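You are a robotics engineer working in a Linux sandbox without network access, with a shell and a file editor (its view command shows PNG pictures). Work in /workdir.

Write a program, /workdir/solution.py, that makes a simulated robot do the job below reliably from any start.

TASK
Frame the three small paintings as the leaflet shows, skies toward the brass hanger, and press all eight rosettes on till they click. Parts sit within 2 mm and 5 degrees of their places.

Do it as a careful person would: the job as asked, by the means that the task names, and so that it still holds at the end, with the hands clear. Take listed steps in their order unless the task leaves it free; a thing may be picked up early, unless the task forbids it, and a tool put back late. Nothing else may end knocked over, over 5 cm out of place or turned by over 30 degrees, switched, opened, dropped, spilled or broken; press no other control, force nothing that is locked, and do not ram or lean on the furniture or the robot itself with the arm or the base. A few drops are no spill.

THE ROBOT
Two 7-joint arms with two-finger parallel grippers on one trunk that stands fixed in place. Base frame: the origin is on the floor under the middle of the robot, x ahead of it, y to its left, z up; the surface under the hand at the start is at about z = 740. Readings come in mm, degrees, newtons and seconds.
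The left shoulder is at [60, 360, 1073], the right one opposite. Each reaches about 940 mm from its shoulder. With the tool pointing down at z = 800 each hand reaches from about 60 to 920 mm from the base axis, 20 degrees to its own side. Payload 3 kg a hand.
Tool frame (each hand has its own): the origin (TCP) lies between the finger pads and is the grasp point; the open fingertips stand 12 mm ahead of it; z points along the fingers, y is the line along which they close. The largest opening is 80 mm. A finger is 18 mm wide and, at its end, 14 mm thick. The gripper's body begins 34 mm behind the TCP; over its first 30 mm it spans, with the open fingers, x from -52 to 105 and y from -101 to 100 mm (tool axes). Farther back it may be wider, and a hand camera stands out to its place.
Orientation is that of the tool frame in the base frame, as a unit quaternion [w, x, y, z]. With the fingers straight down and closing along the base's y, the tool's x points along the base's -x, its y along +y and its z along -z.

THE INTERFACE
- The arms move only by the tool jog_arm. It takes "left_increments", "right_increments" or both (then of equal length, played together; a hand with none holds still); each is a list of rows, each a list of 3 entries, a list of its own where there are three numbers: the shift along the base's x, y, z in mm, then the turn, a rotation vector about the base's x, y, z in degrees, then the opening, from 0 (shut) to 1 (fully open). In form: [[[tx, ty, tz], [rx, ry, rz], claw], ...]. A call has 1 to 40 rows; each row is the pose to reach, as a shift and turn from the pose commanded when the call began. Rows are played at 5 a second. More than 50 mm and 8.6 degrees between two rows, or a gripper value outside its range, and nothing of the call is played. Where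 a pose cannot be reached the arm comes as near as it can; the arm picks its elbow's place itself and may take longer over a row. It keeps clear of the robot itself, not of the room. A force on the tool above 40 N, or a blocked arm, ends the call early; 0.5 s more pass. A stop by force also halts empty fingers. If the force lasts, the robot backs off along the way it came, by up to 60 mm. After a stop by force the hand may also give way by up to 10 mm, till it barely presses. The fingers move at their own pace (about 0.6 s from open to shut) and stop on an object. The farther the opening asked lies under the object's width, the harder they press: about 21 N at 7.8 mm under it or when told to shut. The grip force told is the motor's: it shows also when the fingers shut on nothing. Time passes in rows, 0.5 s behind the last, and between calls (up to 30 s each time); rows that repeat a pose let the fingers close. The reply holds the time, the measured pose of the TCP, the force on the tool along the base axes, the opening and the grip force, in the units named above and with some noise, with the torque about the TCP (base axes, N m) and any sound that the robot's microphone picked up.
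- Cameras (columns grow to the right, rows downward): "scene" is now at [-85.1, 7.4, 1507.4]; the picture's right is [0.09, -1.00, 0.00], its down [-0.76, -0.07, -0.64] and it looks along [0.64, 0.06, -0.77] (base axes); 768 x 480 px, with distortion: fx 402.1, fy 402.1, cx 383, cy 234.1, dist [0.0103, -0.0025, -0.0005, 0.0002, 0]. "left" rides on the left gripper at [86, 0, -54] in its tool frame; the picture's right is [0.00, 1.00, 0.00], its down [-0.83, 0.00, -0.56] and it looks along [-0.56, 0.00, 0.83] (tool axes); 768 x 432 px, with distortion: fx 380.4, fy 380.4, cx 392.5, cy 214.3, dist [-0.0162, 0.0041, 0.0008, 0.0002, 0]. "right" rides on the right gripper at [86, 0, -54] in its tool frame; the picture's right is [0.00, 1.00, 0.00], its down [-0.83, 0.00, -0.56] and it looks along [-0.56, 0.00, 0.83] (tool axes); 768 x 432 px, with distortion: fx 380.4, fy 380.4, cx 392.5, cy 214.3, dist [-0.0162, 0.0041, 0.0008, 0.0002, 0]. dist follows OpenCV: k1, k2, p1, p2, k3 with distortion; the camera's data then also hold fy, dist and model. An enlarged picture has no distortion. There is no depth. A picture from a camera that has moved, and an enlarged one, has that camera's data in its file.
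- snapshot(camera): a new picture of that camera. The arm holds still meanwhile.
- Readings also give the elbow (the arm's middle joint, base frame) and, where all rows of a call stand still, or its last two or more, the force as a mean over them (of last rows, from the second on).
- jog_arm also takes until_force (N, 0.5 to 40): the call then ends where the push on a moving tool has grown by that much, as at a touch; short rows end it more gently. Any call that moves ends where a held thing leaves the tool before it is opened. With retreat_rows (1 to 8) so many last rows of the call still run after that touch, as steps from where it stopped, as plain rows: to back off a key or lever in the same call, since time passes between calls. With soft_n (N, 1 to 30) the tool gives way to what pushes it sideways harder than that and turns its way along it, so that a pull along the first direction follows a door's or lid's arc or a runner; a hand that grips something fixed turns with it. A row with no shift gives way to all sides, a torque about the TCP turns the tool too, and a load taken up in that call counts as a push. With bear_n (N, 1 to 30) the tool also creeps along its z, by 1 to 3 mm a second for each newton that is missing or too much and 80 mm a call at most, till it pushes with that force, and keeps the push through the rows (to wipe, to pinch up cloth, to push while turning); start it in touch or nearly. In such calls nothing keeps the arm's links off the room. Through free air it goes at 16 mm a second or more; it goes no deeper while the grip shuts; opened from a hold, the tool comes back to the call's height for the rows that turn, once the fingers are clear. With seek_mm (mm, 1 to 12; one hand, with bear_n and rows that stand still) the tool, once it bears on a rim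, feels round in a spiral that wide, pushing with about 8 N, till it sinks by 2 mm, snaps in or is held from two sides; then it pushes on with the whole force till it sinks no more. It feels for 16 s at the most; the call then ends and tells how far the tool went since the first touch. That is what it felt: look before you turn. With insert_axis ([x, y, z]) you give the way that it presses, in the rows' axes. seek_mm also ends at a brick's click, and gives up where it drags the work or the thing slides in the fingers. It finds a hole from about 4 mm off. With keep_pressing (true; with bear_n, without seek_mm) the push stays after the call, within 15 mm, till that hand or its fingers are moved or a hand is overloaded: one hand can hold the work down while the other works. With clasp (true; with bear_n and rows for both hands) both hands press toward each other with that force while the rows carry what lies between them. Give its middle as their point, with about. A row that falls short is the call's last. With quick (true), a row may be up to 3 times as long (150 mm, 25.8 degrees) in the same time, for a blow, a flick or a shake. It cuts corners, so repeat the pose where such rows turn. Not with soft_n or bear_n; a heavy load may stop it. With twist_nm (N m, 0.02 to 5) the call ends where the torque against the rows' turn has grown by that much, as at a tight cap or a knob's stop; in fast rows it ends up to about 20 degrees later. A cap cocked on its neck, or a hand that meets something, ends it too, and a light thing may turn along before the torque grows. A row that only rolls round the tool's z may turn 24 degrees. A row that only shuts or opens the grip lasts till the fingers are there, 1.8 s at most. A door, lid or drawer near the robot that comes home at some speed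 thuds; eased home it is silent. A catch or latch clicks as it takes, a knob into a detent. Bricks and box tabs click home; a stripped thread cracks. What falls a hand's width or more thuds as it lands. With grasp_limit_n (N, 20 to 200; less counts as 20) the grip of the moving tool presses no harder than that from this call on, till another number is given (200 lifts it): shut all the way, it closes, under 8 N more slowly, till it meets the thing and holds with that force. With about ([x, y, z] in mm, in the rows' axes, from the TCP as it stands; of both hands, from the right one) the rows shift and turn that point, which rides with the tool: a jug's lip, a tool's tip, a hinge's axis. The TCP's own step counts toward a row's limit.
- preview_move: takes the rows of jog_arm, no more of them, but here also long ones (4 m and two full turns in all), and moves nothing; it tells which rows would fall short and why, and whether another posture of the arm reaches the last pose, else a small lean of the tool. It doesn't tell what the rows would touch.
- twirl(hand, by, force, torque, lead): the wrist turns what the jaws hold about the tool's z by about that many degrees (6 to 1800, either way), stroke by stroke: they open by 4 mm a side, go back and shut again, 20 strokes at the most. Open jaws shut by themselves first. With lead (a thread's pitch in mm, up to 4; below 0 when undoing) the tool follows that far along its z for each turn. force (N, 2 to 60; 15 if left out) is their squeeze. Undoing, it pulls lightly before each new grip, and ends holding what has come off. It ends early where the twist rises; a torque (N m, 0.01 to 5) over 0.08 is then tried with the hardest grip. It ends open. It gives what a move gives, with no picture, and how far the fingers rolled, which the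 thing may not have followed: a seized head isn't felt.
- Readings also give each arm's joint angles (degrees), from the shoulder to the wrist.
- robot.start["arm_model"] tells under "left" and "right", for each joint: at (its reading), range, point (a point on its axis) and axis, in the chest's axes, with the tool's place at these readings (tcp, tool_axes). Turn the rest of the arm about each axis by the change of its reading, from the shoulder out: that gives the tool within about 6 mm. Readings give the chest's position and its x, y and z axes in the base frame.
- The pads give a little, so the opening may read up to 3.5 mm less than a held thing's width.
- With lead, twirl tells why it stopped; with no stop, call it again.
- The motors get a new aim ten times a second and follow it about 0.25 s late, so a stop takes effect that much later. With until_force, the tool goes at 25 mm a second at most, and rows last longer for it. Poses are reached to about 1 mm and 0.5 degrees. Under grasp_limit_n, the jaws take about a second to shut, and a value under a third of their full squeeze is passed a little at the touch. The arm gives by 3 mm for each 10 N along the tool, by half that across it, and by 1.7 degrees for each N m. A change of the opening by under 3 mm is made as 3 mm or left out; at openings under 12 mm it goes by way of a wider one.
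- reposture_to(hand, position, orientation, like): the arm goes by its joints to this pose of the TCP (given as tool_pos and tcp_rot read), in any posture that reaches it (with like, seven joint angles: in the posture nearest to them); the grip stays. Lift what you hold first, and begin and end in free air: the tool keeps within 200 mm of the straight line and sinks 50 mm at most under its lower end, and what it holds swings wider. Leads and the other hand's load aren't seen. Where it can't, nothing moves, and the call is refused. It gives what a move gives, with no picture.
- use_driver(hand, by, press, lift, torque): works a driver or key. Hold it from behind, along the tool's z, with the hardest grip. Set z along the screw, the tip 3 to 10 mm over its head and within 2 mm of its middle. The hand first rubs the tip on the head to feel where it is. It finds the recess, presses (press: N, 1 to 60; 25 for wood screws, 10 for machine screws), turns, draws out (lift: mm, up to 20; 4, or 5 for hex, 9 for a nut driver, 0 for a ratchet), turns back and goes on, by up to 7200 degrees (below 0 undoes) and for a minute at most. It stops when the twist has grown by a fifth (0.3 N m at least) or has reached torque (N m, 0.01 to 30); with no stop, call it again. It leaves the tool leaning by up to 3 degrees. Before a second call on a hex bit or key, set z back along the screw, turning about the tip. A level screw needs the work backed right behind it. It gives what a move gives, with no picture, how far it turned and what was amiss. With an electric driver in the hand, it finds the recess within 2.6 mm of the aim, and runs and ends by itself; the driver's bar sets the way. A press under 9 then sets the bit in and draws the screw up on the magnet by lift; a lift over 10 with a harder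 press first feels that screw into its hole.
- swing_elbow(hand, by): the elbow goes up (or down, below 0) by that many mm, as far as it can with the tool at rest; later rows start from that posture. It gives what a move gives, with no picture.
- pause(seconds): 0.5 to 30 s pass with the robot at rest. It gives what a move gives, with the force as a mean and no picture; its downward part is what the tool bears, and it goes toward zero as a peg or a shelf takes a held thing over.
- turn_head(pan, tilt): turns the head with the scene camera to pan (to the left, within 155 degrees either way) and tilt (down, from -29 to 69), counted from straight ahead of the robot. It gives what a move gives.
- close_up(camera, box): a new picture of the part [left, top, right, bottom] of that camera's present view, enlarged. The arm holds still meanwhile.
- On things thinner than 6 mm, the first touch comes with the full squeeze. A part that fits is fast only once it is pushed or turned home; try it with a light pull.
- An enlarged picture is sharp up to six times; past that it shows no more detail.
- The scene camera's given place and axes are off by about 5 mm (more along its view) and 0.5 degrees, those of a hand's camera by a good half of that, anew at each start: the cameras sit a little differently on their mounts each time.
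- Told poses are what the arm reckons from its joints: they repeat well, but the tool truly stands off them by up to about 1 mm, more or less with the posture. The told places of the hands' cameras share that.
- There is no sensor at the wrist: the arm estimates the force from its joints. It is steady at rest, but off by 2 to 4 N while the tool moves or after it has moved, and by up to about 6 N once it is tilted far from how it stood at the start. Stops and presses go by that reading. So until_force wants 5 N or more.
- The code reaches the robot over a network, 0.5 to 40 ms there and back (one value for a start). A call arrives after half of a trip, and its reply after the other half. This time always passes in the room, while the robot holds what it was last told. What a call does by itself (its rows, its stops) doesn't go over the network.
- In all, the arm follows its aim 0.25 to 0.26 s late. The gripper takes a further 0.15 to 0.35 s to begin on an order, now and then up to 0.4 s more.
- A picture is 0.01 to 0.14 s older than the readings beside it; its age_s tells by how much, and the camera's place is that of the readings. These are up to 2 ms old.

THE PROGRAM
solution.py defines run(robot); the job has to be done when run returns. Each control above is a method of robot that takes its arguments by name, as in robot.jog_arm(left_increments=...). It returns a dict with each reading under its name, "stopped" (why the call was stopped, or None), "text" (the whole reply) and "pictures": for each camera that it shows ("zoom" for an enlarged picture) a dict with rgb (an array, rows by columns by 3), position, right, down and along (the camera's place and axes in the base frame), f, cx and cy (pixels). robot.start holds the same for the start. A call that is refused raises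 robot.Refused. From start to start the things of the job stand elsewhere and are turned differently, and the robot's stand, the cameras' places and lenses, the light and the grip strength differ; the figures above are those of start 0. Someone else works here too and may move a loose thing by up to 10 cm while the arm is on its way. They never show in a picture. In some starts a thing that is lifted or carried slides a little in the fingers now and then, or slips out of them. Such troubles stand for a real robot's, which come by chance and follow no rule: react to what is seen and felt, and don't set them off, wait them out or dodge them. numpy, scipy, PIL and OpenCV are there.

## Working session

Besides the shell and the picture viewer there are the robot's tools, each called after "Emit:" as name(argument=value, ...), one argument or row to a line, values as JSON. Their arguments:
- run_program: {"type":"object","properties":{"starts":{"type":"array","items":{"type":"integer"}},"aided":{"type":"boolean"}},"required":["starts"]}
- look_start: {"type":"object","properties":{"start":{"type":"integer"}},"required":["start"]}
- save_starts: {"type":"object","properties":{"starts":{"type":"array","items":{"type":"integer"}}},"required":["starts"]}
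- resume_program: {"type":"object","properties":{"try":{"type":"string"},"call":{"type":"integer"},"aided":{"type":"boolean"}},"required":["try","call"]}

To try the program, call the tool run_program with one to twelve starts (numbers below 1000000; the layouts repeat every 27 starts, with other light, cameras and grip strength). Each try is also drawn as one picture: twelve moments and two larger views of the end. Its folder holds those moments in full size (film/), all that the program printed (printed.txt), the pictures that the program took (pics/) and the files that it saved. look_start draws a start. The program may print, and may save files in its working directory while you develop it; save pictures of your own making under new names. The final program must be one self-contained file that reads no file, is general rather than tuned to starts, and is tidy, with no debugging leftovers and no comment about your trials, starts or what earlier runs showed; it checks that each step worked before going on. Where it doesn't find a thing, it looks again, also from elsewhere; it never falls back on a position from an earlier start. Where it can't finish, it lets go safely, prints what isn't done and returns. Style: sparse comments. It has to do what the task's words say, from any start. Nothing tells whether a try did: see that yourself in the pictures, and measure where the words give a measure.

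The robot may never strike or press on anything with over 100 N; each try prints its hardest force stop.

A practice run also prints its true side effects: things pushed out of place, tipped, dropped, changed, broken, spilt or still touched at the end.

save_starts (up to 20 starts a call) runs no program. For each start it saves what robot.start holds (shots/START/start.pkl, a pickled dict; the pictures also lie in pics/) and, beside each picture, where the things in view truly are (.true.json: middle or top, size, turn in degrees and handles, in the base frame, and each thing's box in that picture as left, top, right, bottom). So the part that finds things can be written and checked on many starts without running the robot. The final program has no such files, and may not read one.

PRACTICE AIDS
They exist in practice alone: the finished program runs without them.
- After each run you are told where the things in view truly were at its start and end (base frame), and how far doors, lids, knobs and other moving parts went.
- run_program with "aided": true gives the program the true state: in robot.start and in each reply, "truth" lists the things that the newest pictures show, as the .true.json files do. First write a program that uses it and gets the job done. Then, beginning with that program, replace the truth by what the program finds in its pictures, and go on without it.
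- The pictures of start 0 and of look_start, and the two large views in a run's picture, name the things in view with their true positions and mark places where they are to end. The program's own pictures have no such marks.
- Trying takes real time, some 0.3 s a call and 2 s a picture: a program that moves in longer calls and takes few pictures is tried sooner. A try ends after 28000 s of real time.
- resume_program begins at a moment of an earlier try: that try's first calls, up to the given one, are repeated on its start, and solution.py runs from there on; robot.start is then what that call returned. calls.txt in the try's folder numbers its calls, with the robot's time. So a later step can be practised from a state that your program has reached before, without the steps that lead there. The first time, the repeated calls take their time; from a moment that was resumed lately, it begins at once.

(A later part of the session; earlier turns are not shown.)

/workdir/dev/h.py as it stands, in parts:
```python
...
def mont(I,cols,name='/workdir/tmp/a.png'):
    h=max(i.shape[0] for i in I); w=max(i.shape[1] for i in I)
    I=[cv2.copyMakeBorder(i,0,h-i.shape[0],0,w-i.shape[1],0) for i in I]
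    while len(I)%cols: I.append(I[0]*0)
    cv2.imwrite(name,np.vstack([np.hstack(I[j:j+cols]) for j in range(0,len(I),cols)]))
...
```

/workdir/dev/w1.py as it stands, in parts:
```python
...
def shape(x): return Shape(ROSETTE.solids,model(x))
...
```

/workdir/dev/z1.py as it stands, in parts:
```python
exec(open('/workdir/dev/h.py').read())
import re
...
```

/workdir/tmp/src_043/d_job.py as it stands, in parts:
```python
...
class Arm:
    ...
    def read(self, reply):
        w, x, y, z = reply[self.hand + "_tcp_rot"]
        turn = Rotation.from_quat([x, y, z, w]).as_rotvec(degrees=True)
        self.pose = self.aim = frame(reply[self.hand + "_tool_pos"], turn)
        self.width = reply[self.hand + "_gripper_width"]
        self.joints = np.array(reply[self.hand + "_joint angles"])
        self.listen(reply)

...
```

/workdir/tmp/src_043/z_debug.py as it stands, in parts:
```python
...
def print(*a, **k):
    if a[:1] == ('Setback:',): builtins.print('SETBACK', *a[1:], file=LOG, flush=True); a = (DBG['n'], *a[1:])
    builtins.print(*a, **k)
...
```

Emit:
run_program(
  starts=[84,85,86,87,88,89,90,91,92,93,94,95],
)

```text
start 84: the program ran to its end; ended at 1171 s after 744 calls; force stops 0; side effects: none; picture: runs/044_start84/film.png
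truly, at the start (base frame, mm): small hill painting middle [506.0, 102.0, 744.0], turned 31.0 degrees; small field painting middle [469.0, -96.0, 744.0], turned 72.0 degrees; small moor painting middle [688.0, -286.0, 744.0], turned -138.0 degrees; long frame rail middle [556.0, 395.0, 749.0], turned -91.0 degrees; long frame rail middle [492.0, 448.0, 749.0], turned -83.0 degrees; short frame rail middle [767.0, 262.0, 749.0], turned 19.0 degrees; short frame rail middle [710.0, 357.0, 749.0], turned 0.0 degrees; short frame rail middle [744.0, 402.0, 749.0], turned -3.0 degrees; short frame rail middle [757.0, 527.0, 749.0], turned -75.0 degrees; brass rosette middle [570.0, -242.0, 747.0], turned 158.0 degrees; brass rosette middle [729.0, -181.0, 747.0], turned 63.0 degrees; brass rosette middle [874.0, -313.0, 747.0], turned -162.0 degrees; brass rosette middle [902.0, -231.0, 747.0], turned 169.0 degrees; brass rosette middle [812.0, 148.0, 747.0], turned -173.0 degrees; brass rosette middle [547.0, -129.0, 747.0], turned 146.0 degrees; brass rosette middle [640.0, -140.0, 747.0], turned 40.0 degrees
truly, at the end (base frame, mm): small hill painting middle [660.0, 154.0, 750.0], turned -90.0 degrees; small field painting middle [660.0, 79.0, 750.0], turned -90.0 degrees; small moor painting middle [660.0, 4.0, 750.0], turned -90.0 degrees; long frame rail middle [610.0, 79.0, 758.0], turned -90.0 degrees; long frame rail middle [710.0, 79.0, 758.0], turned -90.0 degrees; short frame rail middle [660.0, 42.0, 758.0], turned 0.0 degrees; short frame rail middle [660.0, 117.0, 758.0], turned 0.0 degrees; short frame rail middle [660.0, 192.0, 758.0], turned 0.0 degrees; short frame rail middle [660.0, -33.0, 758.0], turned 0.0 degrees; brass rosette middle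 [710.0, -33.0, 774.0], turned 161.0 degrees; brass rosette middle [610.0, 42.0, 774.0], turned 79.0 degrees; brass rosette middle [710.0, 42.0, 774.0], turned -160.0 degrees; brass rosette middle [710.0, 117.0, 774.0], turned 161.0 degrees; brass rosette middle [610.0, 192.0, 774.0], turned -163.0 degrees; brass rosette middle [710.0, 192.0, 774.0], turned 162.0 degrees; brass rosette middle [610.0, -33.0, 774.0], turned 54.0 degrees
Setback: the moor painting is not where it was
Setback: the long rail slipped out of the fingers
The frame is assembled.

start 85: the program ran to its end; ended at 908 s after 603 calls; force stops 0; side effects: none; picture: runs/044_start85/film.png
truly, at the start (base frame, mm): small hill painting middle [855.0, -316.0, 744.0], turned 170.0 degrees; small field painting middle [468.0, -70.0, 744.0], turned 52.0 degrees; small moor painting middle [727.0, -463.0, 744.0], turned -122.0 degrees; long frame rail middle [443.0, 258.0, 749.0], turned -95.0 degrees; long frame rail middle [622.0, 368.0, 749.0], turned -85.0 degrees; short frame rail middle [538.0, 372.0, 749.0], turned -108.0 degrees; short frame rail middle [860.0, 523.0, 749.0], turned 10.0 degrees; short frame rail middle [773.0, 300.0, 749.0], turned -4.0 degrees; short frame rail middle [872.0, 410.0, 749.0], turned -11.0 degrees; brass rosette middle [780.0, 91.0, 747.0], turned 171.0 degrees; brass rosette middle [542.0, -218.0, 747.0], turned 175.0 degrees; brass rosette middle [571.0, -258.0, 747.0], turned 23.0 degrees; brass rosette middle [402.0, -287.0, 747.0], turned -29.0 degrees; brass rosette middle [614.0, -279.0, 747.0], turned -55.0 degrees; brass rosette middle [570.0, -146.0, 747.0], turned -143.0 degrees; brass rosette middle [594.0, -374.0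, 747.0], turned -135.0 degrees
truly, at the end (base frame, mm): small hill painting middle [661.0, 105.0, 750.0], turned -90.0 degrees; small field painting middle [660.0, 30.0, 750.0], turned -90.0 degrees; small moor painting middle [660.0, -45.0, 750.0], turned -90.0 degrees; long frame rail middle [710.0, 30.0, 758.0], turned -90.0 degrees; long frame rail middle [610.0, 30.0, 758.0], turned -90.0 degrees; short frame rail middle [660.0, -8.0, 758.0], turned 0.0 degrees; short frame rail middle [661.0, 142.0, 758.0], turned 0.0 degrees; short frame rail middle [660.0, -83.0, 758.0], turned 0.0 degrees; short frame rail middle [660.0, 67.0, 758.0], turned 0.0 degrees; brass rosette middle [710.0, 67.0, 774.0], turned 160.0 degrees; brass rosette middle [710.0, 142.0, 774.0], turned -158.0 degrees; brass rosette middle [710.0, -8.0, 774.0], turned 21.0 degrees; brass rosette middle [610.0, -8.0, 774.0], turned -52.0 degrees; brass rosette middle [710.0, -83.0, 774.0], turned -57.0 degrees; brass rosette middle [610.0, 142.0, 774.0], turned -145.0 degrees; brass rosette middle [610.0, -83.0, 774.0], turned -121.0 degrees
Setback: the hill painting slipped out of the fingers
Setback: the rosette slipped out of the fingers
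The frame is assembled.

start 86: the program ran to its end; ended at 842 s after 569 calls; force stops 0; side effects: none; picture: runs/044_start86/film.png
truly, at the start (base frame, mm): small hill painting middle [636.0, -134.0, 744.0], turned 37.0 degrees; small field painting middle [401.0, -74.0, 744.0], turned 60.0 degrees; small moor painting middle [524.0, 213.0, 744.0], turned -145.0 degrees; long frame rail middle [467.0, 503.0, 749.0], turned 77.0 degrees; long frame rail middle [578.0, 539.0, 749.0], turned -84.0 degrees; short frame rail middle [812.0, 319.0, 749.0], turned -72.0 degrees; short frame rail middle [724.0, 443.0, 749.0], turned -3.0 degrees; short frame rail middle [750.0, 516.0, 749.0], turned 2.0 degrees; short frame rail middle [824.0, 670.0, 749.0], turned -163.0 degrees; brass rosette middle [545.0, -66.0, 747.0], turned -118.0 degrees; brass rosette middle [653.0, -270.0, 747.0], turned 2.0 degrees; brass rosette middle [552.0, -214.0, 747.0], turned 163.0 degrees; brass rosette middle [694.0, -249.0, 747.0], turned 129.0 degrees; brass rosette middle [794.0, 57.0, 747.0], turned -133.0 degrees; brass rosette middle [807.0, -163.0, 747.0], turned -159.0 degrees; brass rosette middle [898.0, -182.0, 747.0], turned -132.0 degrees
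truly, at the end (base frame, mm): small hill painting middle [660.0, 256.0, 750.0], turned -90.0 degrees; small field painting middle [660.0, 180.0, 750.0], turned -90.0 degrees; small moor painting middle [660.0, 106.0, 750.0], turned -90.0 degrees; long frame rail middle [610.0, 181.0, 758.0], turned 90.0 degrees; long frame rail middle [710.0, 181.0, 758.0], turned -90.0 degrees; short frame rail middle [660.0, 293.0, 758.0], turned 0.0 degrees; short frame rail middle [660.0, 143.0, 758.0], turned 0.0 degrees; short frame rail middle [660.0, 68.0, 758.0], turned 0.0 degrees; short frame rail middle [660.0, 218.0, 758.0], turned -180.0 degrees; brass rosette middle [710.0, 293.0, 774.0], turned -92.0 degrees; brass rosette middle [610.0, 68.0, 774.0], turned 36.0 degrees; brass rosette middle [610.0, 143.0, 774.0], turned 179.0 degrees; brass rosette middle [710.0, 143.0, 774.0], turned 159.0 degrees; brass rosette middle [610.0, 218.0, 774.0], turned -128.0 degrees; brass rosette middle [710.0, 68.0, 774.0], turned -160.0 degrees; brass rosette middle [710.0, 218.0, 774.0], turned -125.0 degrees
The frame is assembled.

start 87: the program ran to its end; ended at 982 s after 646 calls; force stops 0; side effects: none; picture: runs/044_start87/film.png
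truly, at the start (base frame, mm): small hill painting middle [441.0, -339.0, 744.0], turned -127.0 degrees; small field painting middle [918.0, -364.0, 744.0], turned 128.0 degrees; small moor painting middle [503.0, -42.0, 744.0], turned 153.0 degrees; long frame rail middle [569.0, 304.0, 749.0], turned -89.0 degrees; long frame rail middle [613.0, 305.0, 749.0], turned -90.0 degrees; short frame rail middle [751.0, 163.0, 749.0], turned 170.0 degrees; short frame rail middle [703.0, 335.0, 749.0], turned 70.0 degrees; short frame rail middle [896.0, 321.0, 749.0], turned -146.0 degrees; short frame rail middle [484.0, 367.0, 749.0], turned -89.0 degrees; brass rosette middle [755.0, -224.0, 747.0], turned 0.0 degrees; brass rosette middle [791.0, -334.0, 747.0], turned -16.0 degrees; brass rosette middle [597.0, -366.0, 747.0], turned -40.0 degrees; brass rosette middle [689.0, -311.0, 747.0], turned -32.0 degrees; brass rosette middle [533.0, -241.0, 747.0], turned 63.0 degrees; brass rosette middle [485.0, -499.0, 747.0], turned 149.0 degrees; brass rosette middle [648.0, -344.0, 747.0], turned -172.0 degrees
truly, at the end (base frame, mm): small hill painting middle [660.0, 54.0, 750.0], turned -90.0 degrees; small field painting middle [660.0, -21.0, 750.0], turned -90.0 degrees; small moor painting middle [660.0, -95.0, 750.0], turned -90.0 degrees; long frame rail middle [710.0, -21.0, 758.0], turned -90.0 degrees; long frame rail middle [610.0, -20.0, 758.0], turned -90.0 degrees; short frame rail middle [661.0, -58.0, 758.0], turned 180.0 degrees; short frame rail middle [661.0, 92.0, 758.0], turned 180.0 degrees; short frame rail middle [661.0, -133.0, 758.0], turned 180.0 degrees; short frame rail middle [660.0, 17.0, 758.0], turned 0.0 degrees; brass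 rosette middle [610.0, 17.0, 774.0], turned -18.0 degrees; brass rosette middle [611.0, 92.0, 774.0], turned -3.0 degrees; brass rosette middle [610.0, -133.0, 774.0], turned -17.0 degrees; brass rosette middle [711.0, 92.0, 774.0], turned 22.0 degrees; brass rosette middle [610.0, -58.0, 774.0], turned 53.0 degrees; brass rosette middle [710.0, -58.0, 774.0], turned 129.0 degrees; brass rosette middle [710.0, 17.0, 774.0], turned -162.0 degrees
Setback: the left arm did not get there: stopped in row 3 (left hand): the held thing left the tool; the commanded pose is now the measured one
The frame is assembled.

start 88: the program ran to its end; ended at 850 s after 583 calls; force stops 0; side effects: none; picture: runs/044_start88/film.png
truly, at the start (base frame, mm): small hill painting middle [389.0, -65.0, 744.0], turned -109.0 degrees; small field painting middle [495.0, -188.0, 744.0], turned -158.0 degrees; small moor painting middle [488.0, 158.0, 744.0], turned -124.0 degrees; long frame rail middle [543.0, 407.0, 749.0], turned 100.0 degrees; long frame rail middle [613.0, 510.0, 749.0], turned -90.0 degrees; short frame rail middle [737.0, 358.0, 749.0], turned 2.0 degrees; short frame rail middle [804.0, 448.0, 749.0], turned 1.0 degrees; short frame rail middle [726.0, 524.0, 749.0], turned -21.0 degrees; short frame rail middle [798.0, 632.0, 749.0], turned -174.0 degrees; brass rosette middle [624.0, -44.0, 747.0], turned 110.0 degrees; brass rosette middle [615.0, -132.0, 747.0], turned 36.0 degrees; brass rosette middle [815.0, 49.0, 747.0], turned 117.0 degrees; brass rosette middle [652.0, -198.0, 747.0], turned 124.0 degrees; brass rosette middle [559.0, 38.0, 747.0], turned 114.0 degrees; brass rosette middle [836.0, -133.0, 747.0],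 turned -177.0 degrees; brass rosette middle [602.0, 16.0, 747.0], turned -143.0 degrees
truly, at the end (base frame, mm): small hill painting middle [659.0, 255.0, 750.0], turned -90.0 degrees; small field painting middle [659.0, 180.0, 750.0], turned -90.0 degrees; small moor painting middle [660.0, 105.0, 750.0], turned -90.0 degrees; long frame rail middle [710.0, 181.0, 758.0], turned 90.0 degrees; long frame rail middle [610.0, 180.0, 758.0], turned -90.0 degrees; short frame rail middle [659.0, 218.0, 758.0], turned 0.0 degrees; short frame rail middle [660.0, 143.0, 758.0], turned 0.0 degrees; short frame rail middle [660.0, 68.0, 758.0], turned 0.0 degrees; short frame rail middle [660.0, 293.0, 758.0], turned -180.0 degrees; brass rosette middle [610.0, 218.0, 774.0], turned 125.0 degrees; brass rosette middle [710.0, 218.0, 774.0], turned 56.0 degrees; brass rosette middle [710.0, 143.0, 774.0], turned 164.0 degrees; brass rosette middle [610.0, 143.0, 774.0], turned 141.0 degrees; brass rosette middle [709.0, 293.0, 774.0], turned 123.0 degrees; brass rosette middle [710.0, 68.0, 774.0], turned 160.0 degrees; brass rosette middle [609.0, 293.0, 774.0], turned -162.0 degrees
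The frame is assembled.

start 89: the program ran to its end; ended at 970 s after 609 calls; force stops 0; side effects: none; picture: runs/044_start89/film.png
truly, at the start (base frame, mm): small hill painting middle [629.0, -309.0, 744.0], turned -89.0 degrees; small field painting middle [407.0, -276.0, 744.0], turned 85.0 degrees; small moor painting middle [436.0, 28.0, 744.0], turned 82.0 degrees; long frame rail middle [469.0, 340.0, 749.0], turned 42.0 degrees; long frame rail middle [620.0, 341.0, 749.0], turned -93.0 degrees; short frame rail middle [745.0, 201.0, 749.0], turned 8.0 degrees; short frame rail middle [761.0, 344.0, 749.0], turned 178.0 degrees; short frame rail middle [491.0, 149.0, 749.0], turned 7.0 degrees; short frame rail middle [758.0, 433.0, 749.0], turned 5.0 degrees; brass rosette middle [800.0, -31.0, 747.0], turned -49.0 degrees; brass rosette middle [532.0, -155.0, 747.0], turned -87.0 degrees; brass rosette middle [803.0, -375.0, 747.0], turned -27.0 degrees; brass rosette middle [904.0, -229.0, 747.0], turned -26.0 degrees; brass rosette middle [640.0, -124.0, 747.0], turned 113.0 degrees; brass rosette middle [743.0, -308.0, 747.0], turned -126.0 degrees; brass rosette middle [494.0, -387.0, 747.0], turned 99.0 degrees
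truly, at the end (base frame, mm): small hill painting middle [660.0, 105.0, 750.0], turned -90.0 degrees; small field painting middle [660.0, 31.0, 750.0], turned -90.0 degrees; small moor painting middle [661.0, -44.0, 750.0], turned -90.0 degrees; long frame rail middle [610.0, 31.0, 758.0], turned -90.0 degrees; long frame rail middle [710.0, 31.0, 758.0], turned -90.0 degrees; short frame rail middle [660.0, 68.0, 758.0], turned 0.0 degrees; short frame rail middle [661.0, -82.0, 758.0], turned -180.0 degrees; short frame rail middle [660.0, 143.0, 758.0], turned 0.0 degrees; short frame rail middle [661.0, -7.0, 758.0], turned 0.0 degrees; brass rosette middle [710.0, 68.0, 774.0], turned -58.0 degrees; brass rosette middle [711.0, -82.0, 774.0], turned -90.0 degrees; brass rosette middle [710.0, -7.0, 774.0], turned -9.0 degrees; brass rosette middle [611.0, -82.0, 774.0], turned -7.0 degrees; brass rosette middle [710.0, 143.0, 774.0], turned 56.0 degrees; brass rosette middle [610.0, 68.0, 774.0], turned -97.0 degrees; brass rosette middle [610.0, 143.0, 774.0], turned 108.0 degrees
The frame is assembled.

start 90: the program ran to its end; ended at 854 s after 593 calls; force stops 0; side effects: none; picture: runs/044_start90/film.png
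truly, at the start (base frame, mm): small hill painting middle [388.0, -341.0, 744.0], turned -98.0 degrees; small field painting middle [853.0, -362.0, 744.0], turned -167.0 degrees; small moor painting middle [656.0, -484.0, 744.0], turned 88.0 degrees; long frame rail middle [356.0, 116.0, 749.0], turned 66.0 degrees; long frame rail middle [501.0, 75.0, 749.0], turned -76.0 degrees; short frame rail middle [674.0, 184.0, 749.0], turned -176.0 degrees; short frame rail middle [700.0, 369.0, 749.0], turned -32.0 degrees; short frame rail middle [674.0, 272.0, 749.0], turned 174.0 degrees; short frame rail middle [838.0, 182.0, 749.0], turned 84.0 degrees; brass rosette middle [615.0, -196.0, 747.0], turned -97.0 degrees; brass rosette middle [483.0, -163.0, 747.0], turned 173.0 degrees; brass rosette middle [527.0, -227.0, 747.0], turned 88.0 degrees; brass rosette middle [789.0, -279.0, 747.0], turned -163.0 degrees; brass rosette middle [788.0, 52.0, 747.0], turned 44.0 degrees; brass rosette middle [588.0, -249.0, 747.0], turned -177.0 degrees; brass rosette middle [583.0, -366.0, 747.0], turned -95.0 degrees
truly, at the end (base frame, mm): small hill painting middle [660.0, 56.0, 750.0], turned -90.0 degrees; small field painting middle [660.0, -19.0, 750.0], turned -90.0 degrees; small moor painting middle [660.0, -95.0, 750.0], turned -90.0 degrees; long frame rail middle [710.0, -19.0, 758.0], turned 90.0 degrees; long frame rail middle [610.0, -20.0, 758.0], turned -90.0 degrees; short frame rail middle [660.0, -57.0, 758.0], turned 180.0 degrees; short frame rail middle [660.0, 93.0, 758.0], turned 0.0 degrees; short frame rail middle [660.0, 18.0, 758.0], turned -180.0 degrees; short frame rail middle [660.0, -132.0, 758.0], turned 0.0 degrees; brass rosette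 middle [710.0, -132.0, 774.0], turned -161.0 degrees; brass rosette middle [610.0, 18.0, 774.0], turned 162.0 degrees; brass rosette middle [710.0, -57.0, 774.0], turned 90.0 degrees; brass rosette middle [610.0, -57.0, 774.0], turned -161.0 degrees; brass rosette middle [610.0, -132.0, 774.0], turned -73.0 degrees; brass rosette middle [710.0, 18.0, 774.0], turned 162.0 degrees; brass rosette middle [610.0, 93.0, 774.0], turned -72.0 degrees
The frame is assembled.

start 91: the program ran to its end; ended at 868 s after 608 calls; force stops 0; side effects: none; picture: runs/044_start91/film.png
truly, at the start (base frame, mm): small hill painting middle [762.0, -308.0, 744.0], turned -161.0 degrees; small field painting middle [639.0, -454.0, 744.0], turned 104.0 degrees; small moor painting middle [505.0, -91.0, 744.0], turned 30.0 degrees; long frame rail middle [579.0, 337.0, 749.0], turned 88.0 degrees; long frame rail middle [636.0, 320.0, 749.0], turned -88.0 degrees; short frame rail middle [467.0, 101.0, 749.0], turned -9.0 degrees; short frame rail middle [778.0, 243.0, 749.0], turned -30.0 degrees; short frame rail middle [874.0, 378.0, 749.0], turned 7.0 degrees; short frame rail middle [779.0, 507.0, 749.0], turned -63.0 degrees; brass rosette middle [772.0, -154.0, 747.0], turned 38.0 degrees; brass rosette middle [721.0, -228.0, 747.0], turned 165.0 degrees; brass rosette middle [659.0, -145.0, 747.0], turned 169.0 degrees; brass rosette middle [593.0, -328.0, 747.0], turned 119.0 degrees; brass rosette middle [788.0, -210.0, 747.0], turned -161.0 degrees; brass rosette middle [838.0, -60.0, 747.0], turned -49.0 degrees; brass rosette middle [724.0, -156.0, 747.0], turned 59.0 degrees
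truly, at the end (base frame, mm): small hill painting middle [711.0, 106.0, 750.0], turned -90.0 degrees; small field painting middle [711.0, 31.0, 750.0], turned -90.0 degrees; small moor painting middle [711.0, -44.0, 750.0], turned -90.0 degrees; long frame rail middle [661.0, 31.0, 758.0], turned 90.0 degrees; long frame rail middle [761.0, 31.0, 758.0], turned -90.0 degrees; short frame rail middle [711.0, -7.0, 758.0], turned 0.0 degrees; short frame rail middle [711.0, 68.0, 758.0], turned 0.0 degrees; short frame rail middle [710.0, -82.0, 758.0], turned 0.0 degrees; short frame rail middle [710.0, 144.0, 758.0], turned 0.0 degrees; brass rosette middle [660.0, 143.0, 774.0], turned 1.0 degrees; brass rosette middle [761.0, -82.0, 774.0], turned 161.0 degrees; brass rosette middle [760.0, 68.0, 774.0], turned -121.0 degrees; brass rosette middle [660.0, 68.0, 774.0], turned 142.0 degrees; brass rosette middle [661.0, -82.0, 774.0], turned -163.0 degrees; brass rosette middle [760.0, 143.0, 774.0], turned 165.0 degrees; brass rosette middle [660.0, -7.0, 774.0], turned 57.0 degrees
The frame is assembled.

start 92: the program ran to its end; ended at 867 s after 583 calls; force stops 0; side effects: none; picture: runs/044_start92/film.png
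truly, at the start (base frame, mm): small hill painting middle [531.0, -399.0, 744.0], turned 111.0 degrees; small field painting middle [604.0, -263.0, 744.0], turned -49.0 degrees; small moor painting middle [474.0, -106.0, 744.0], turned 69.0 degrees; long frame rail middle [554.0, 367.0, 749.0], turned -90.0 degrees; long frame rail middle [621.0, 338.0, 749.0], turned -97.0 degrees; short frame rail middle [777.0, 222.0, 749.0], turned 7.0 degrees; short frame rail middle [708.0, 483.0, 749.0], turned -112.0 degrees; short frame rail middle [762.0, 324.0, 749.0], turned 4.0 degrees; short frame rail middle [411.0, 395.0, 749.0], turned 97.0 degrees; brass rosette middle [503.0, 104.0, 747.0], turned -154.0 degrees; brass rosette middle [759.0, -310.0, 747.0], turned -103.0 degrees; brass rosette middle [835.0, -445.0, 747.0], turned -177.0 degrees; brass rosette middle [796.0, -82.0, 747.0], turned -107.0 degrees; brass rosette middle [653.0, -135.0, 747.0], turned -14.0 degrees; brass rosette middle [731.0, -249.0, 747.0], turned 107.0 degrees; brass rosette middle [615.0, -434.0, 747.0], turned -69.0 degrees
truly, at the end (base frame, mm): small hill painting middle [660.0, 106.0, 750.0], turned -90.0 degrees; small field painting middle [660.0, 31.0, 750.0], turned -90.0 degrees; small moor painting middle [660.0, -44.0, 750.0], turned -90.0 degrees; long frame rail middle [610.0, 31.0, 758.0], turned -90.0 degrees; long frame rail middle [710.0, 31.0, 758.0], turned -90.0 degrees; short frame rail middle [660.0, -6.0, 758.0], turned 0.0 degrees; short frame rail middle [660.0, 144.0, 758.0], turned 0.0 degrees; short frame rail middle [660.0, -81.0, 758.0], turned 0.0 degrees; short frame rail middle [660.0, 69.0, 758.0], turned -180.0 degrees; brass rosette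 middle [710.0, 143.0, 774.0], turned -126.0 degrees; brass rosette middle [610.0, -7.0, 774.0], turned -127.0 degrees; brass rosette middle [710.0, 68.0, 774.0], turned 162.0 degrees; brass rosette middle [611.0, -82.0, 774.0], turned -122.0 degrees; brass rosette middle [610.0, 143.0, 774.0], turned -110.0 degrees; brass rosette middle [610.0, 68.0, 774.0], turned 145.0 degrees; brass rosette middle [710.0, -7.0, 774.0], turned -52.0 degrees
Setback: the rosette is not where it was
The frame is assembled.

start 93: the program ran to its end; ended at 938 s after 613 calls; force stops 0; side effects: none; picture: runs/044_start93/film.png
truly, at the start (base frame, mm): small hill painting middle [671.0, -258.0, 744.0], turned 37.0 degrees; small field painting middle [464.0, -169.0, 744.0], turned -163.0 degrees; small moor painting middle [490.0, -15.0, 744.0], turned 1.0 degrees; long frame rail middle [443.0, 241.0, 749.0], turned -70.0 degrees; long frame rail middle [581.0, 395.0, 749.0], turned -109.0 degrees; short frame rail middle [891.0, 481.0, 749.0], turned 3.0 degrees; short frame rail middle [706.0, 218.0, 749.0], turned 179.0 degrees; short frame rail middle [769.0, 349.0, 749.0], turned -12.0 degrees; short frame rail middle [775.0, 423.0, 749.0], turned -5.0 degrees; brass rosette middle [495.0, -398.0, 747.0], turned 79.0 degrees; brass rosette middle [906.0, -265.0, 747.0], turned 173.0 degrees; brass rosette middle [782.0, -246.0, 747.0], turned -168.0 degrees; brass rosette middle [593.0, -343.0, 747.0], turned 111.0 degrees; brass rosette middle [826.0, -184.0, 747.0], turned 173.0 degrees; brass rosette middle [696.0, -126.0, 747.0], turned 114.0 degrees; brass rosette middle [824.0, -329.0, 747.0], turned 27.0 degrees
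truly, at the end (base frame, mm): small hill painting middle [660.0, 105.0, 750.0], turned -90.0 degrees; small field painting middle [660.0, 30.0, 750.0], turned -90.0 degrees; small moor painting middle [660.0, -45.0, 750.0], turned -90.0 degrees; long frame rail middle [610.0, 30.0, 758.0], turned -90.0 degrees; long frame rail middle [710.0, 30.0, 758.0], turned -90.0 degrees; short frame rail middle [660.0, 142.0, 758.0], turned 0.0 degrees; short frame rail middle [660.0, 68.0, 758.0], turned -180.0 degrees; short frame rail middle [660.0, -7.0, 758.0], turned 0.0 degrees; short frame rail middle [661.0, -82.0, 758.0], turned 0.0 degrees; brass rosette middle [610.0, -7.0, 774.0], turned 52.0 degrees; brass rosette middle [710.0, 143.0, 774.0], turned 162.0 degrees; brass rosette middle [610.0, 68.0, 774.0], turned -144.0 degrees; brass rosette middle [710.0, -7.0, 774.0], turned 127.0 degrees; brass rosette middle [710.0, 68.0, 774.0], turned 160.0 degrees; brass rosette middle [610.0, 143.0, 774.0], turned 21.0 degrees; brass rosette middle [710.0, -82.0, 774.0], turned 19.0 degrees
Setback: the short rail does not lie as it seemed to
The frame is assembled.

start 94: the program ran to its end; ended at 966 s after 632 calls; force stops 0; side effects: none; picture: runs/044_start94/film.png
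truly, at the start (base frame, mm): small hill painting middle [681.0, -244.0, 744.0], turned 90.0 degrees; small field painting middle [543.0, -458.0, 744.0], turned -45.0 degrees; small moor painting middle [448.0, -84.0, 744.0], turned -67.0 degrees; long frame rail middle [445.0, 287.0, 749.0], turned 80.0 degrees; long frame rail middle [797.0, 460.0, 749.0], turned -162.0 degrees; short frame rail middle [522.0, 83.0, 749.0], turned -95.0 degrees; short frame rail middle [838.0, 299.0, 749.0], turned 2.0 degrees; short frame rail middle [778.0, 362.0, 749.0], turned -2.0 degrees; short frame rail middle [549.0, 293.0, 749.0], turned 66.0 degrees; brass rosette middle [640.0, -386.0, 747.0], turned 142.0 degrees; brass rosette middle [701.0, -343.0, 747.0], turned 1.0 degrees; brass rosette middle [755.0, -341.0, 747.0], turned 153.0 degrees; brass rosette middle [739.0, -176.0, 747.0], turned 12.0 degrees; brass rosette middle [845.0, -306.0, 747.0], turned -27.0 degrees; brass rosette middle [542.0, -35.0, 747.0], turned -2.0 degrees; brass rosette middle [908.0, -212.0, 747.0], turned -97.0 degrees
truly, at the end (base frame, mm): small hill painting middle [661.0, 105.0, 750.0], turned -90.0 degrees; small field painting middle [661.0, 30.0, 750.0], turned -90.0 degrees; small moor painting middle [661.0, -45.0, 750.0], turned -90.0 degrees; long frame rail middle [611.0, 30.0, 758.0], turned 90.0 degrees; long frame rail middle [711.0, 30.0, 758.0], turned 90.0 degrees; short frame rail middle [661.0, -7.0, 758.0], turned 0.0 degrees; short frame rail middle [660.0, 143.0, 758.0], turned 0.0 degrees; short frame rail middle [661.0, -82.0, 758.0], turned 0.0 degrees; short frame rail middle [660.0, 68.0, 758.0], turned 180.0 degrees; brass rosette middle [610.0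, -7.0, 774.0], turned 164.0 degrees; brass rosette middle [710.0, -7.0, 774.0], turned -18.0 degrees; brass rosette middle [610.0, 68.0, 774.0], turned 149.0 degrees; brass rosette middle [610.0, -82.0, 774.0], turned 19.0 degrees; brass rosette middle [710.0, 68.0, 774.0], turned -18.0 degrees; brass rosette middle [710.0, 143.0, 774.0], turned 21.0 degrees; brass rosette middle [710.0, -82.0, 774.0], turned -159.0 degrees
Setback: the moor painting is not where it was
The frame is assembled.

start 95: the program ran to its end; ended at 862 s after 561 calls; force stops 0; side effects: none; picture: runs/044_start95/film.png
truly, at the start (base frame, mm): small hill painting middle [360.0, -91.0, 744.0], turned 176.0 degrees; small field painting middle [666.0, -88.0, 744.0], turned 100.0 degrees; small moor painting middle [522.0, -85.0, 744.0], turned -105.0 degrees; long frame rail middle [460.0, 257.0, 749.0], turned -86.0 degrees; long frame rail middle [590.0, 485.0, 749.0], turned -82.0 degrees; short frame rail middle [728.0, 329.0, 749.0], turned -5.0 degrees; short frame rail middle [766.0, 396.0, 749.0], turned -3.0 degrees; short frame rail middle [772.0, 601.0, 749.0], turned 15.0 degrees; short frame rail middle [875.0, 480.0, 749.0], turned 1.0 degrees; brass rosette middle [548.0, 64.0, 747.0], turned 97.0 degrees; brass rosette middle [645.0, -342.0, 747.0], turned 152.0 degrees; brass rosette middle [702.0, -165.0, 747.0], turned -175.0 degrees; brass rosette middle [605.0, -168.0, 747.0], turned -156.0 degrees; brass rosette middle [774.0, -362.0, 747.0], turned -11.0 degrees; brass rosette middle [651.0, -217.0, 747.0], turned 64.0 degrees; brass rosette middle [700.0, -302.0, 747.0], turned 87.0 degrees
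truly, at the end (base frame, mm): small hill painting middle [661.0, 205.0, 750.0], turned -90.0 degrees; small field painting middle [661.0, 130.0, 750.0], turned -90.0 degrees; small moor painting middle [661.0, 55.0, 750.0], turned -90.0 degrees; long frame rail middle [611.0, 130.0, 758.0], turned -90.0 degrees; long frame rail middle [710.0, 130.0, 758.0], turned -90.0 degrees; short frame rail middle [661.0, 93.0, 758.0], turned 0.0 degrees; short frame rail middle [661.0, 18.0, 758.0], turned 0.0 degrees; short frame rail middle [660.0, 168.0, 758.0], turned 0.0 degrees; short frame rail middle [660.0, 243.0, 758.0], turned 0.0 degrees; brass rosette middle [710.0, 243.0, 774.0], turned 128.0 degrees; brass rosette middle [710.0, 93.0, 774.0], turned 164.0 degrees; brass rosette middle [610.0, 168.0, 774.0], turned -144.0 degrees; brass rosette middle [610.0, 243.0, 774.0], turned -163.0 degrees; brass rosette middle [610.0, 18.0, 774.0], turned -19.0 degrees; brass rosette middle [710.0, 168.0, 774.0], turned 92.0 degrees; brass rosette middle [610.0, 93.0, 774.0], turned 108.0 degrees
Setback: the hill painting is not where it was
The frame is assembled.
```

```bash
cd /workdir && ls runs/044_start84 runs/044_start84/film; tail -3 runs/044_start84/calls.txt | cut -c1-300; for r in runs/044_*; do echo $r snaps $(grep -o "snap\b" $r/calls.txt | wc -l) pop $(grep -o "pop" $r/calls.txt | wc -l) thud $(grep -o "thud" $r/calls.txt | wc -l); done
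```

```text
runs/044_start84:
calls.txt
film
film.png
pics
printed.txt
solution.py

runs/044_start84/film:
00_0s.png
01_48s.png
02_94s.png
03_121s.png
04_190s.png
05_263s.png
06_373s.png
07_523s.png
08_729s.png
09_856s.png
10_1005s.png
11_1171s.png
742 1162.8 s jog_arm
743 1169.4 s jog_arm
744 1171.1 s jog_arm
runs/044_start84 snaps 0 pop 0 thud 0
runs/044_start85 snaps 0 pop 0 thud 0
runs/044_start86 snaps 0 pop 0 thud 0
runs/044_start87 snaps 0 pop 0 thud 0
runs/044_start88 snaps 0 pop 0 thud 0
runs/044_start89 snaps 0 pop 0 thud 0
runs/044_start90 snaps 0 pop 0 thud 0
runs/044_start91 snaps 0 pop 0 thud 0
runs/044_start92 snaps 0 pop 0 thud 0
runs/044_start93 snaps 0 pop 0 thud 0
runs/044_start94 snaps 0 pop 0 thud 0
runs/044_start95 snaps 0 pop 0 thud 0
```

View /workdir/runs/044_start85/film.png

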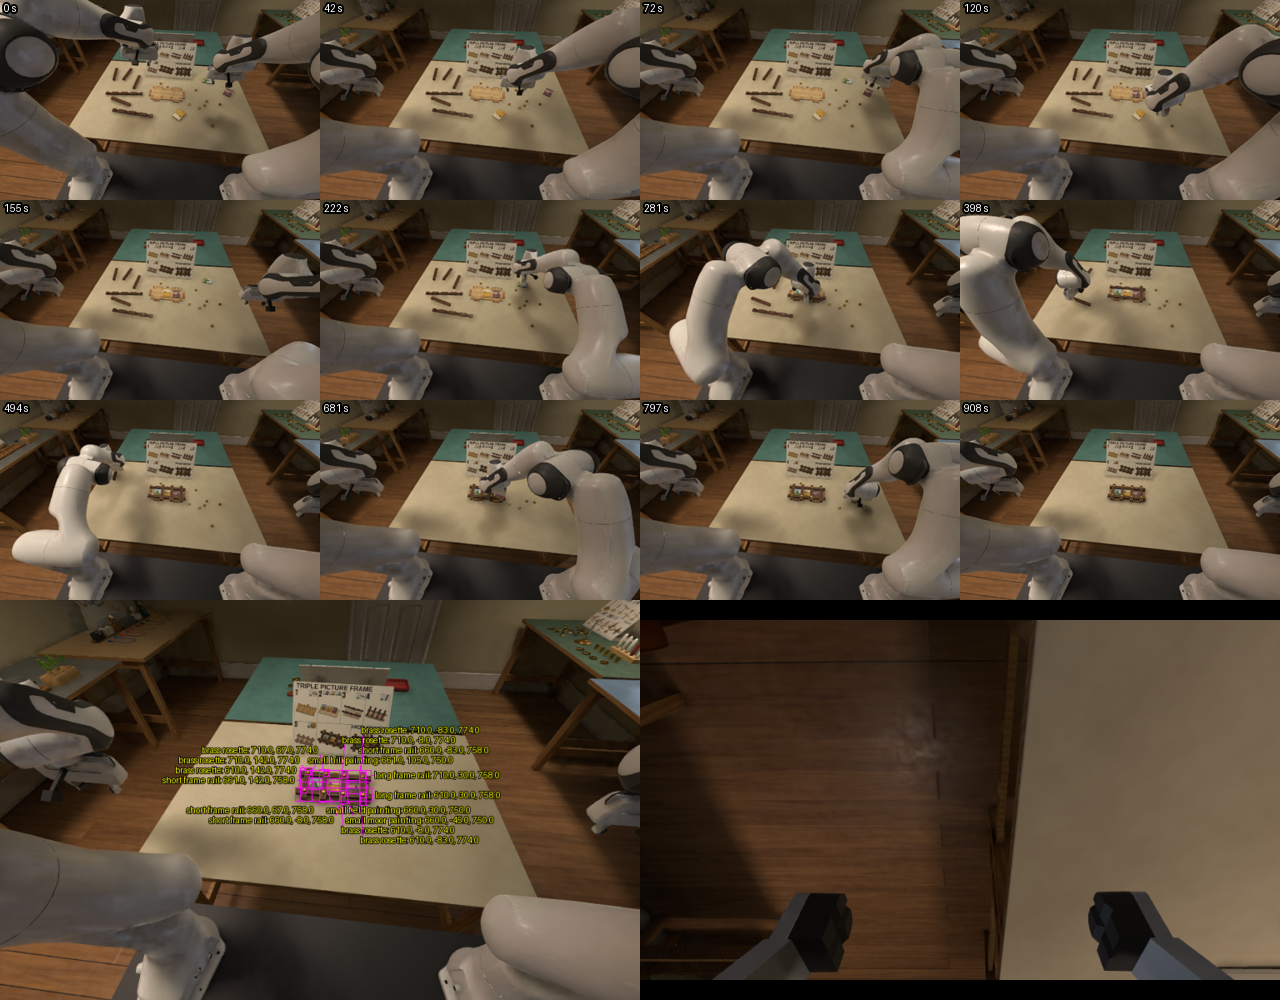

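```bash
cd /workdir && cat > dev/z3.py <<'EOF'
exec(open('/workdir/dev/h.py').read())
I=[]
for r in sorted(glob.glob(f'/workdir/runs/{sys.argv[1]}_*')):
    im=cv2.imread(sorted(glob.glob(r+'/film/*.png'))[-1])
    g=im.astype(float); s=im.shape[1]/768
    # frame = dark blob in the table's middle
    roi=cv2.blur(g[int(205*s):int(265*s),int(280*s):int(520*s)].mean(2),(int(80*s),int(24*s)))
    y,x=np.unravel_index(roi.argmin(),roi.shape); x+=int(280*s); y+=int(205*s)
    c=im[y-int(36*s):y+int(36*s),x-int(66*s):x+int(66*s)]
    c=cv2.resize((255*(c/c.max())**.7).astype('u1'),(528,288),interpolation=cv2.INTER_CUBIC)
    cv2.putText(c,r.split('_')[-1],(5,22),0,.7,(0,0,255),2); I.append(c)
print(im.shape); mont(I,3)
EOF
python3 dev/z3.py 044
```

```text
(400, 640, 3)
```

View /workdir/tmp/a.png

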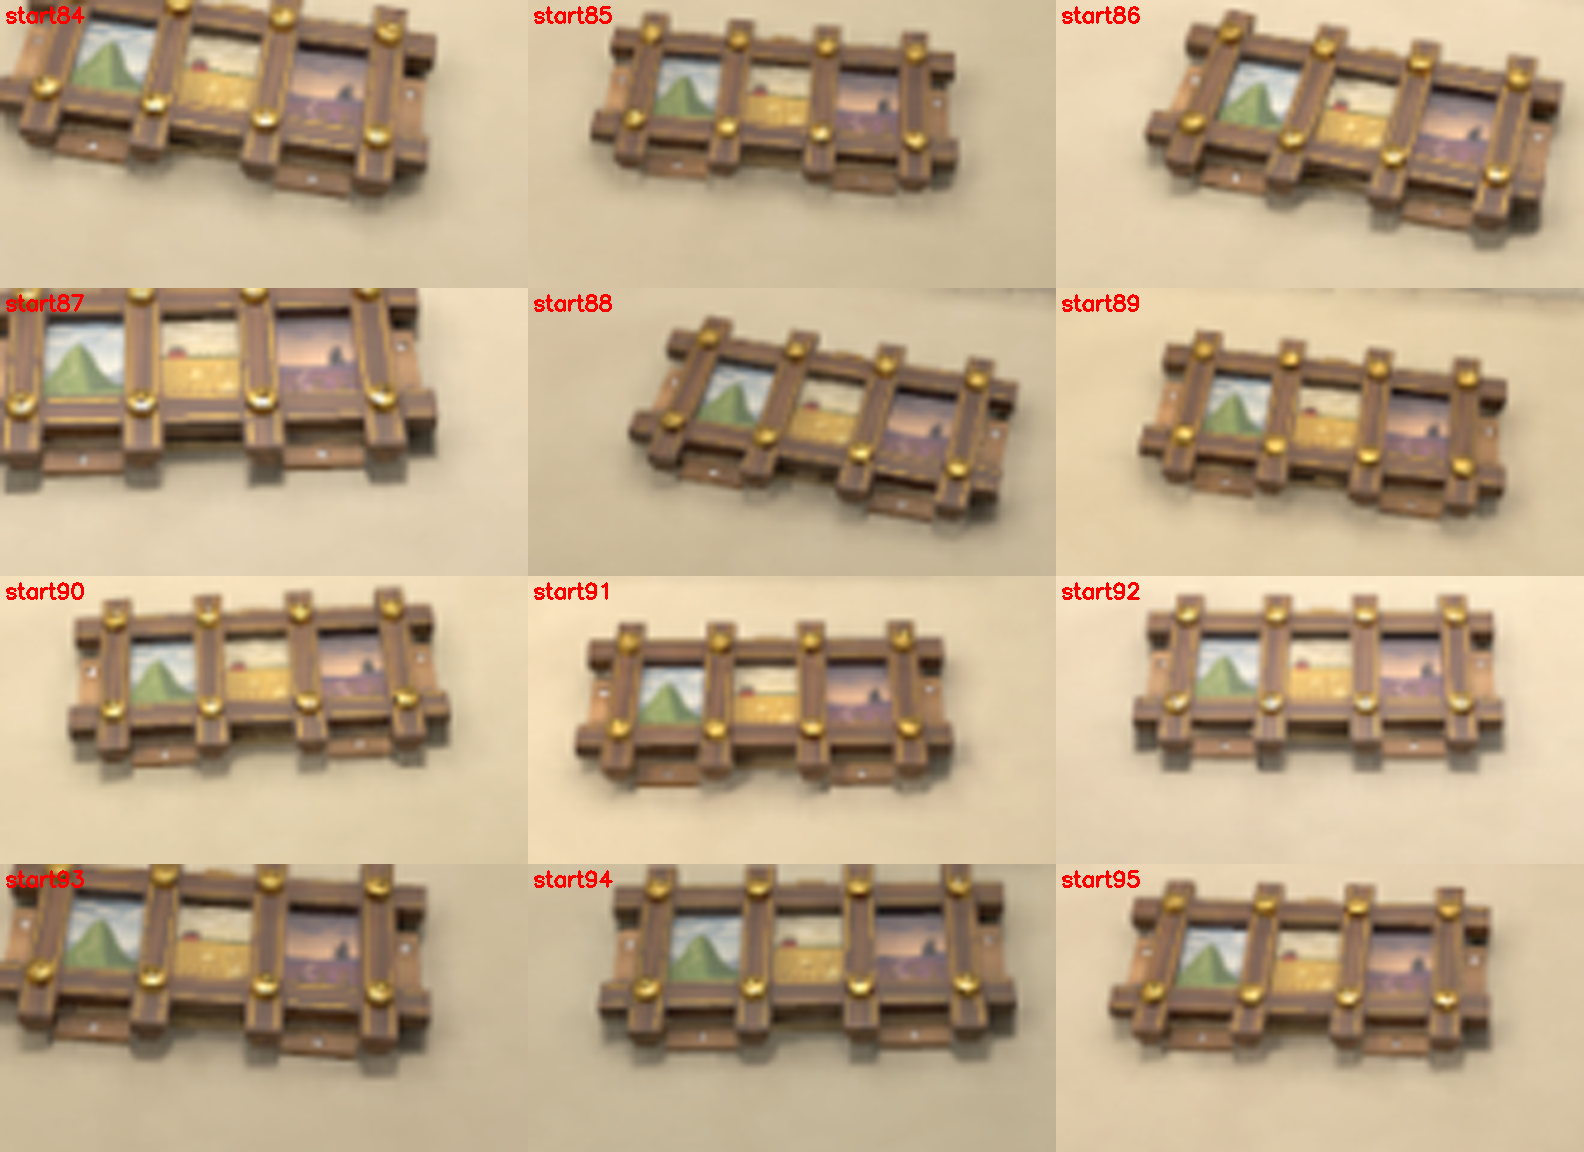

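```bash
cd /workdir && sed -i 's/int(205\*s)/int(175*s)/g; s/y-int(36\*s):y+int(36\*s),x-int(66\*s):x+int(66\*s)/y-int(48*s):y+int(36*s),x-int(77*s):x+int(77*s)/' dev/z3.py && sed -i 's/int(175\*s)/int(205*s)/g' dev/z3.py && python3 dev/z3.py 044 && python3 -c "
import cv2,numpy as np
a=cv2.imread('/workdir/tmp/a.png'); cv2.imwrite('/workdir/tmp/b.png',np.hstack([a[:288,:528],a[288:576,:528]]))"; cmp solution.py tmp/final_v2.py && echo same
```

```text
(400, 640, 3)
same
```

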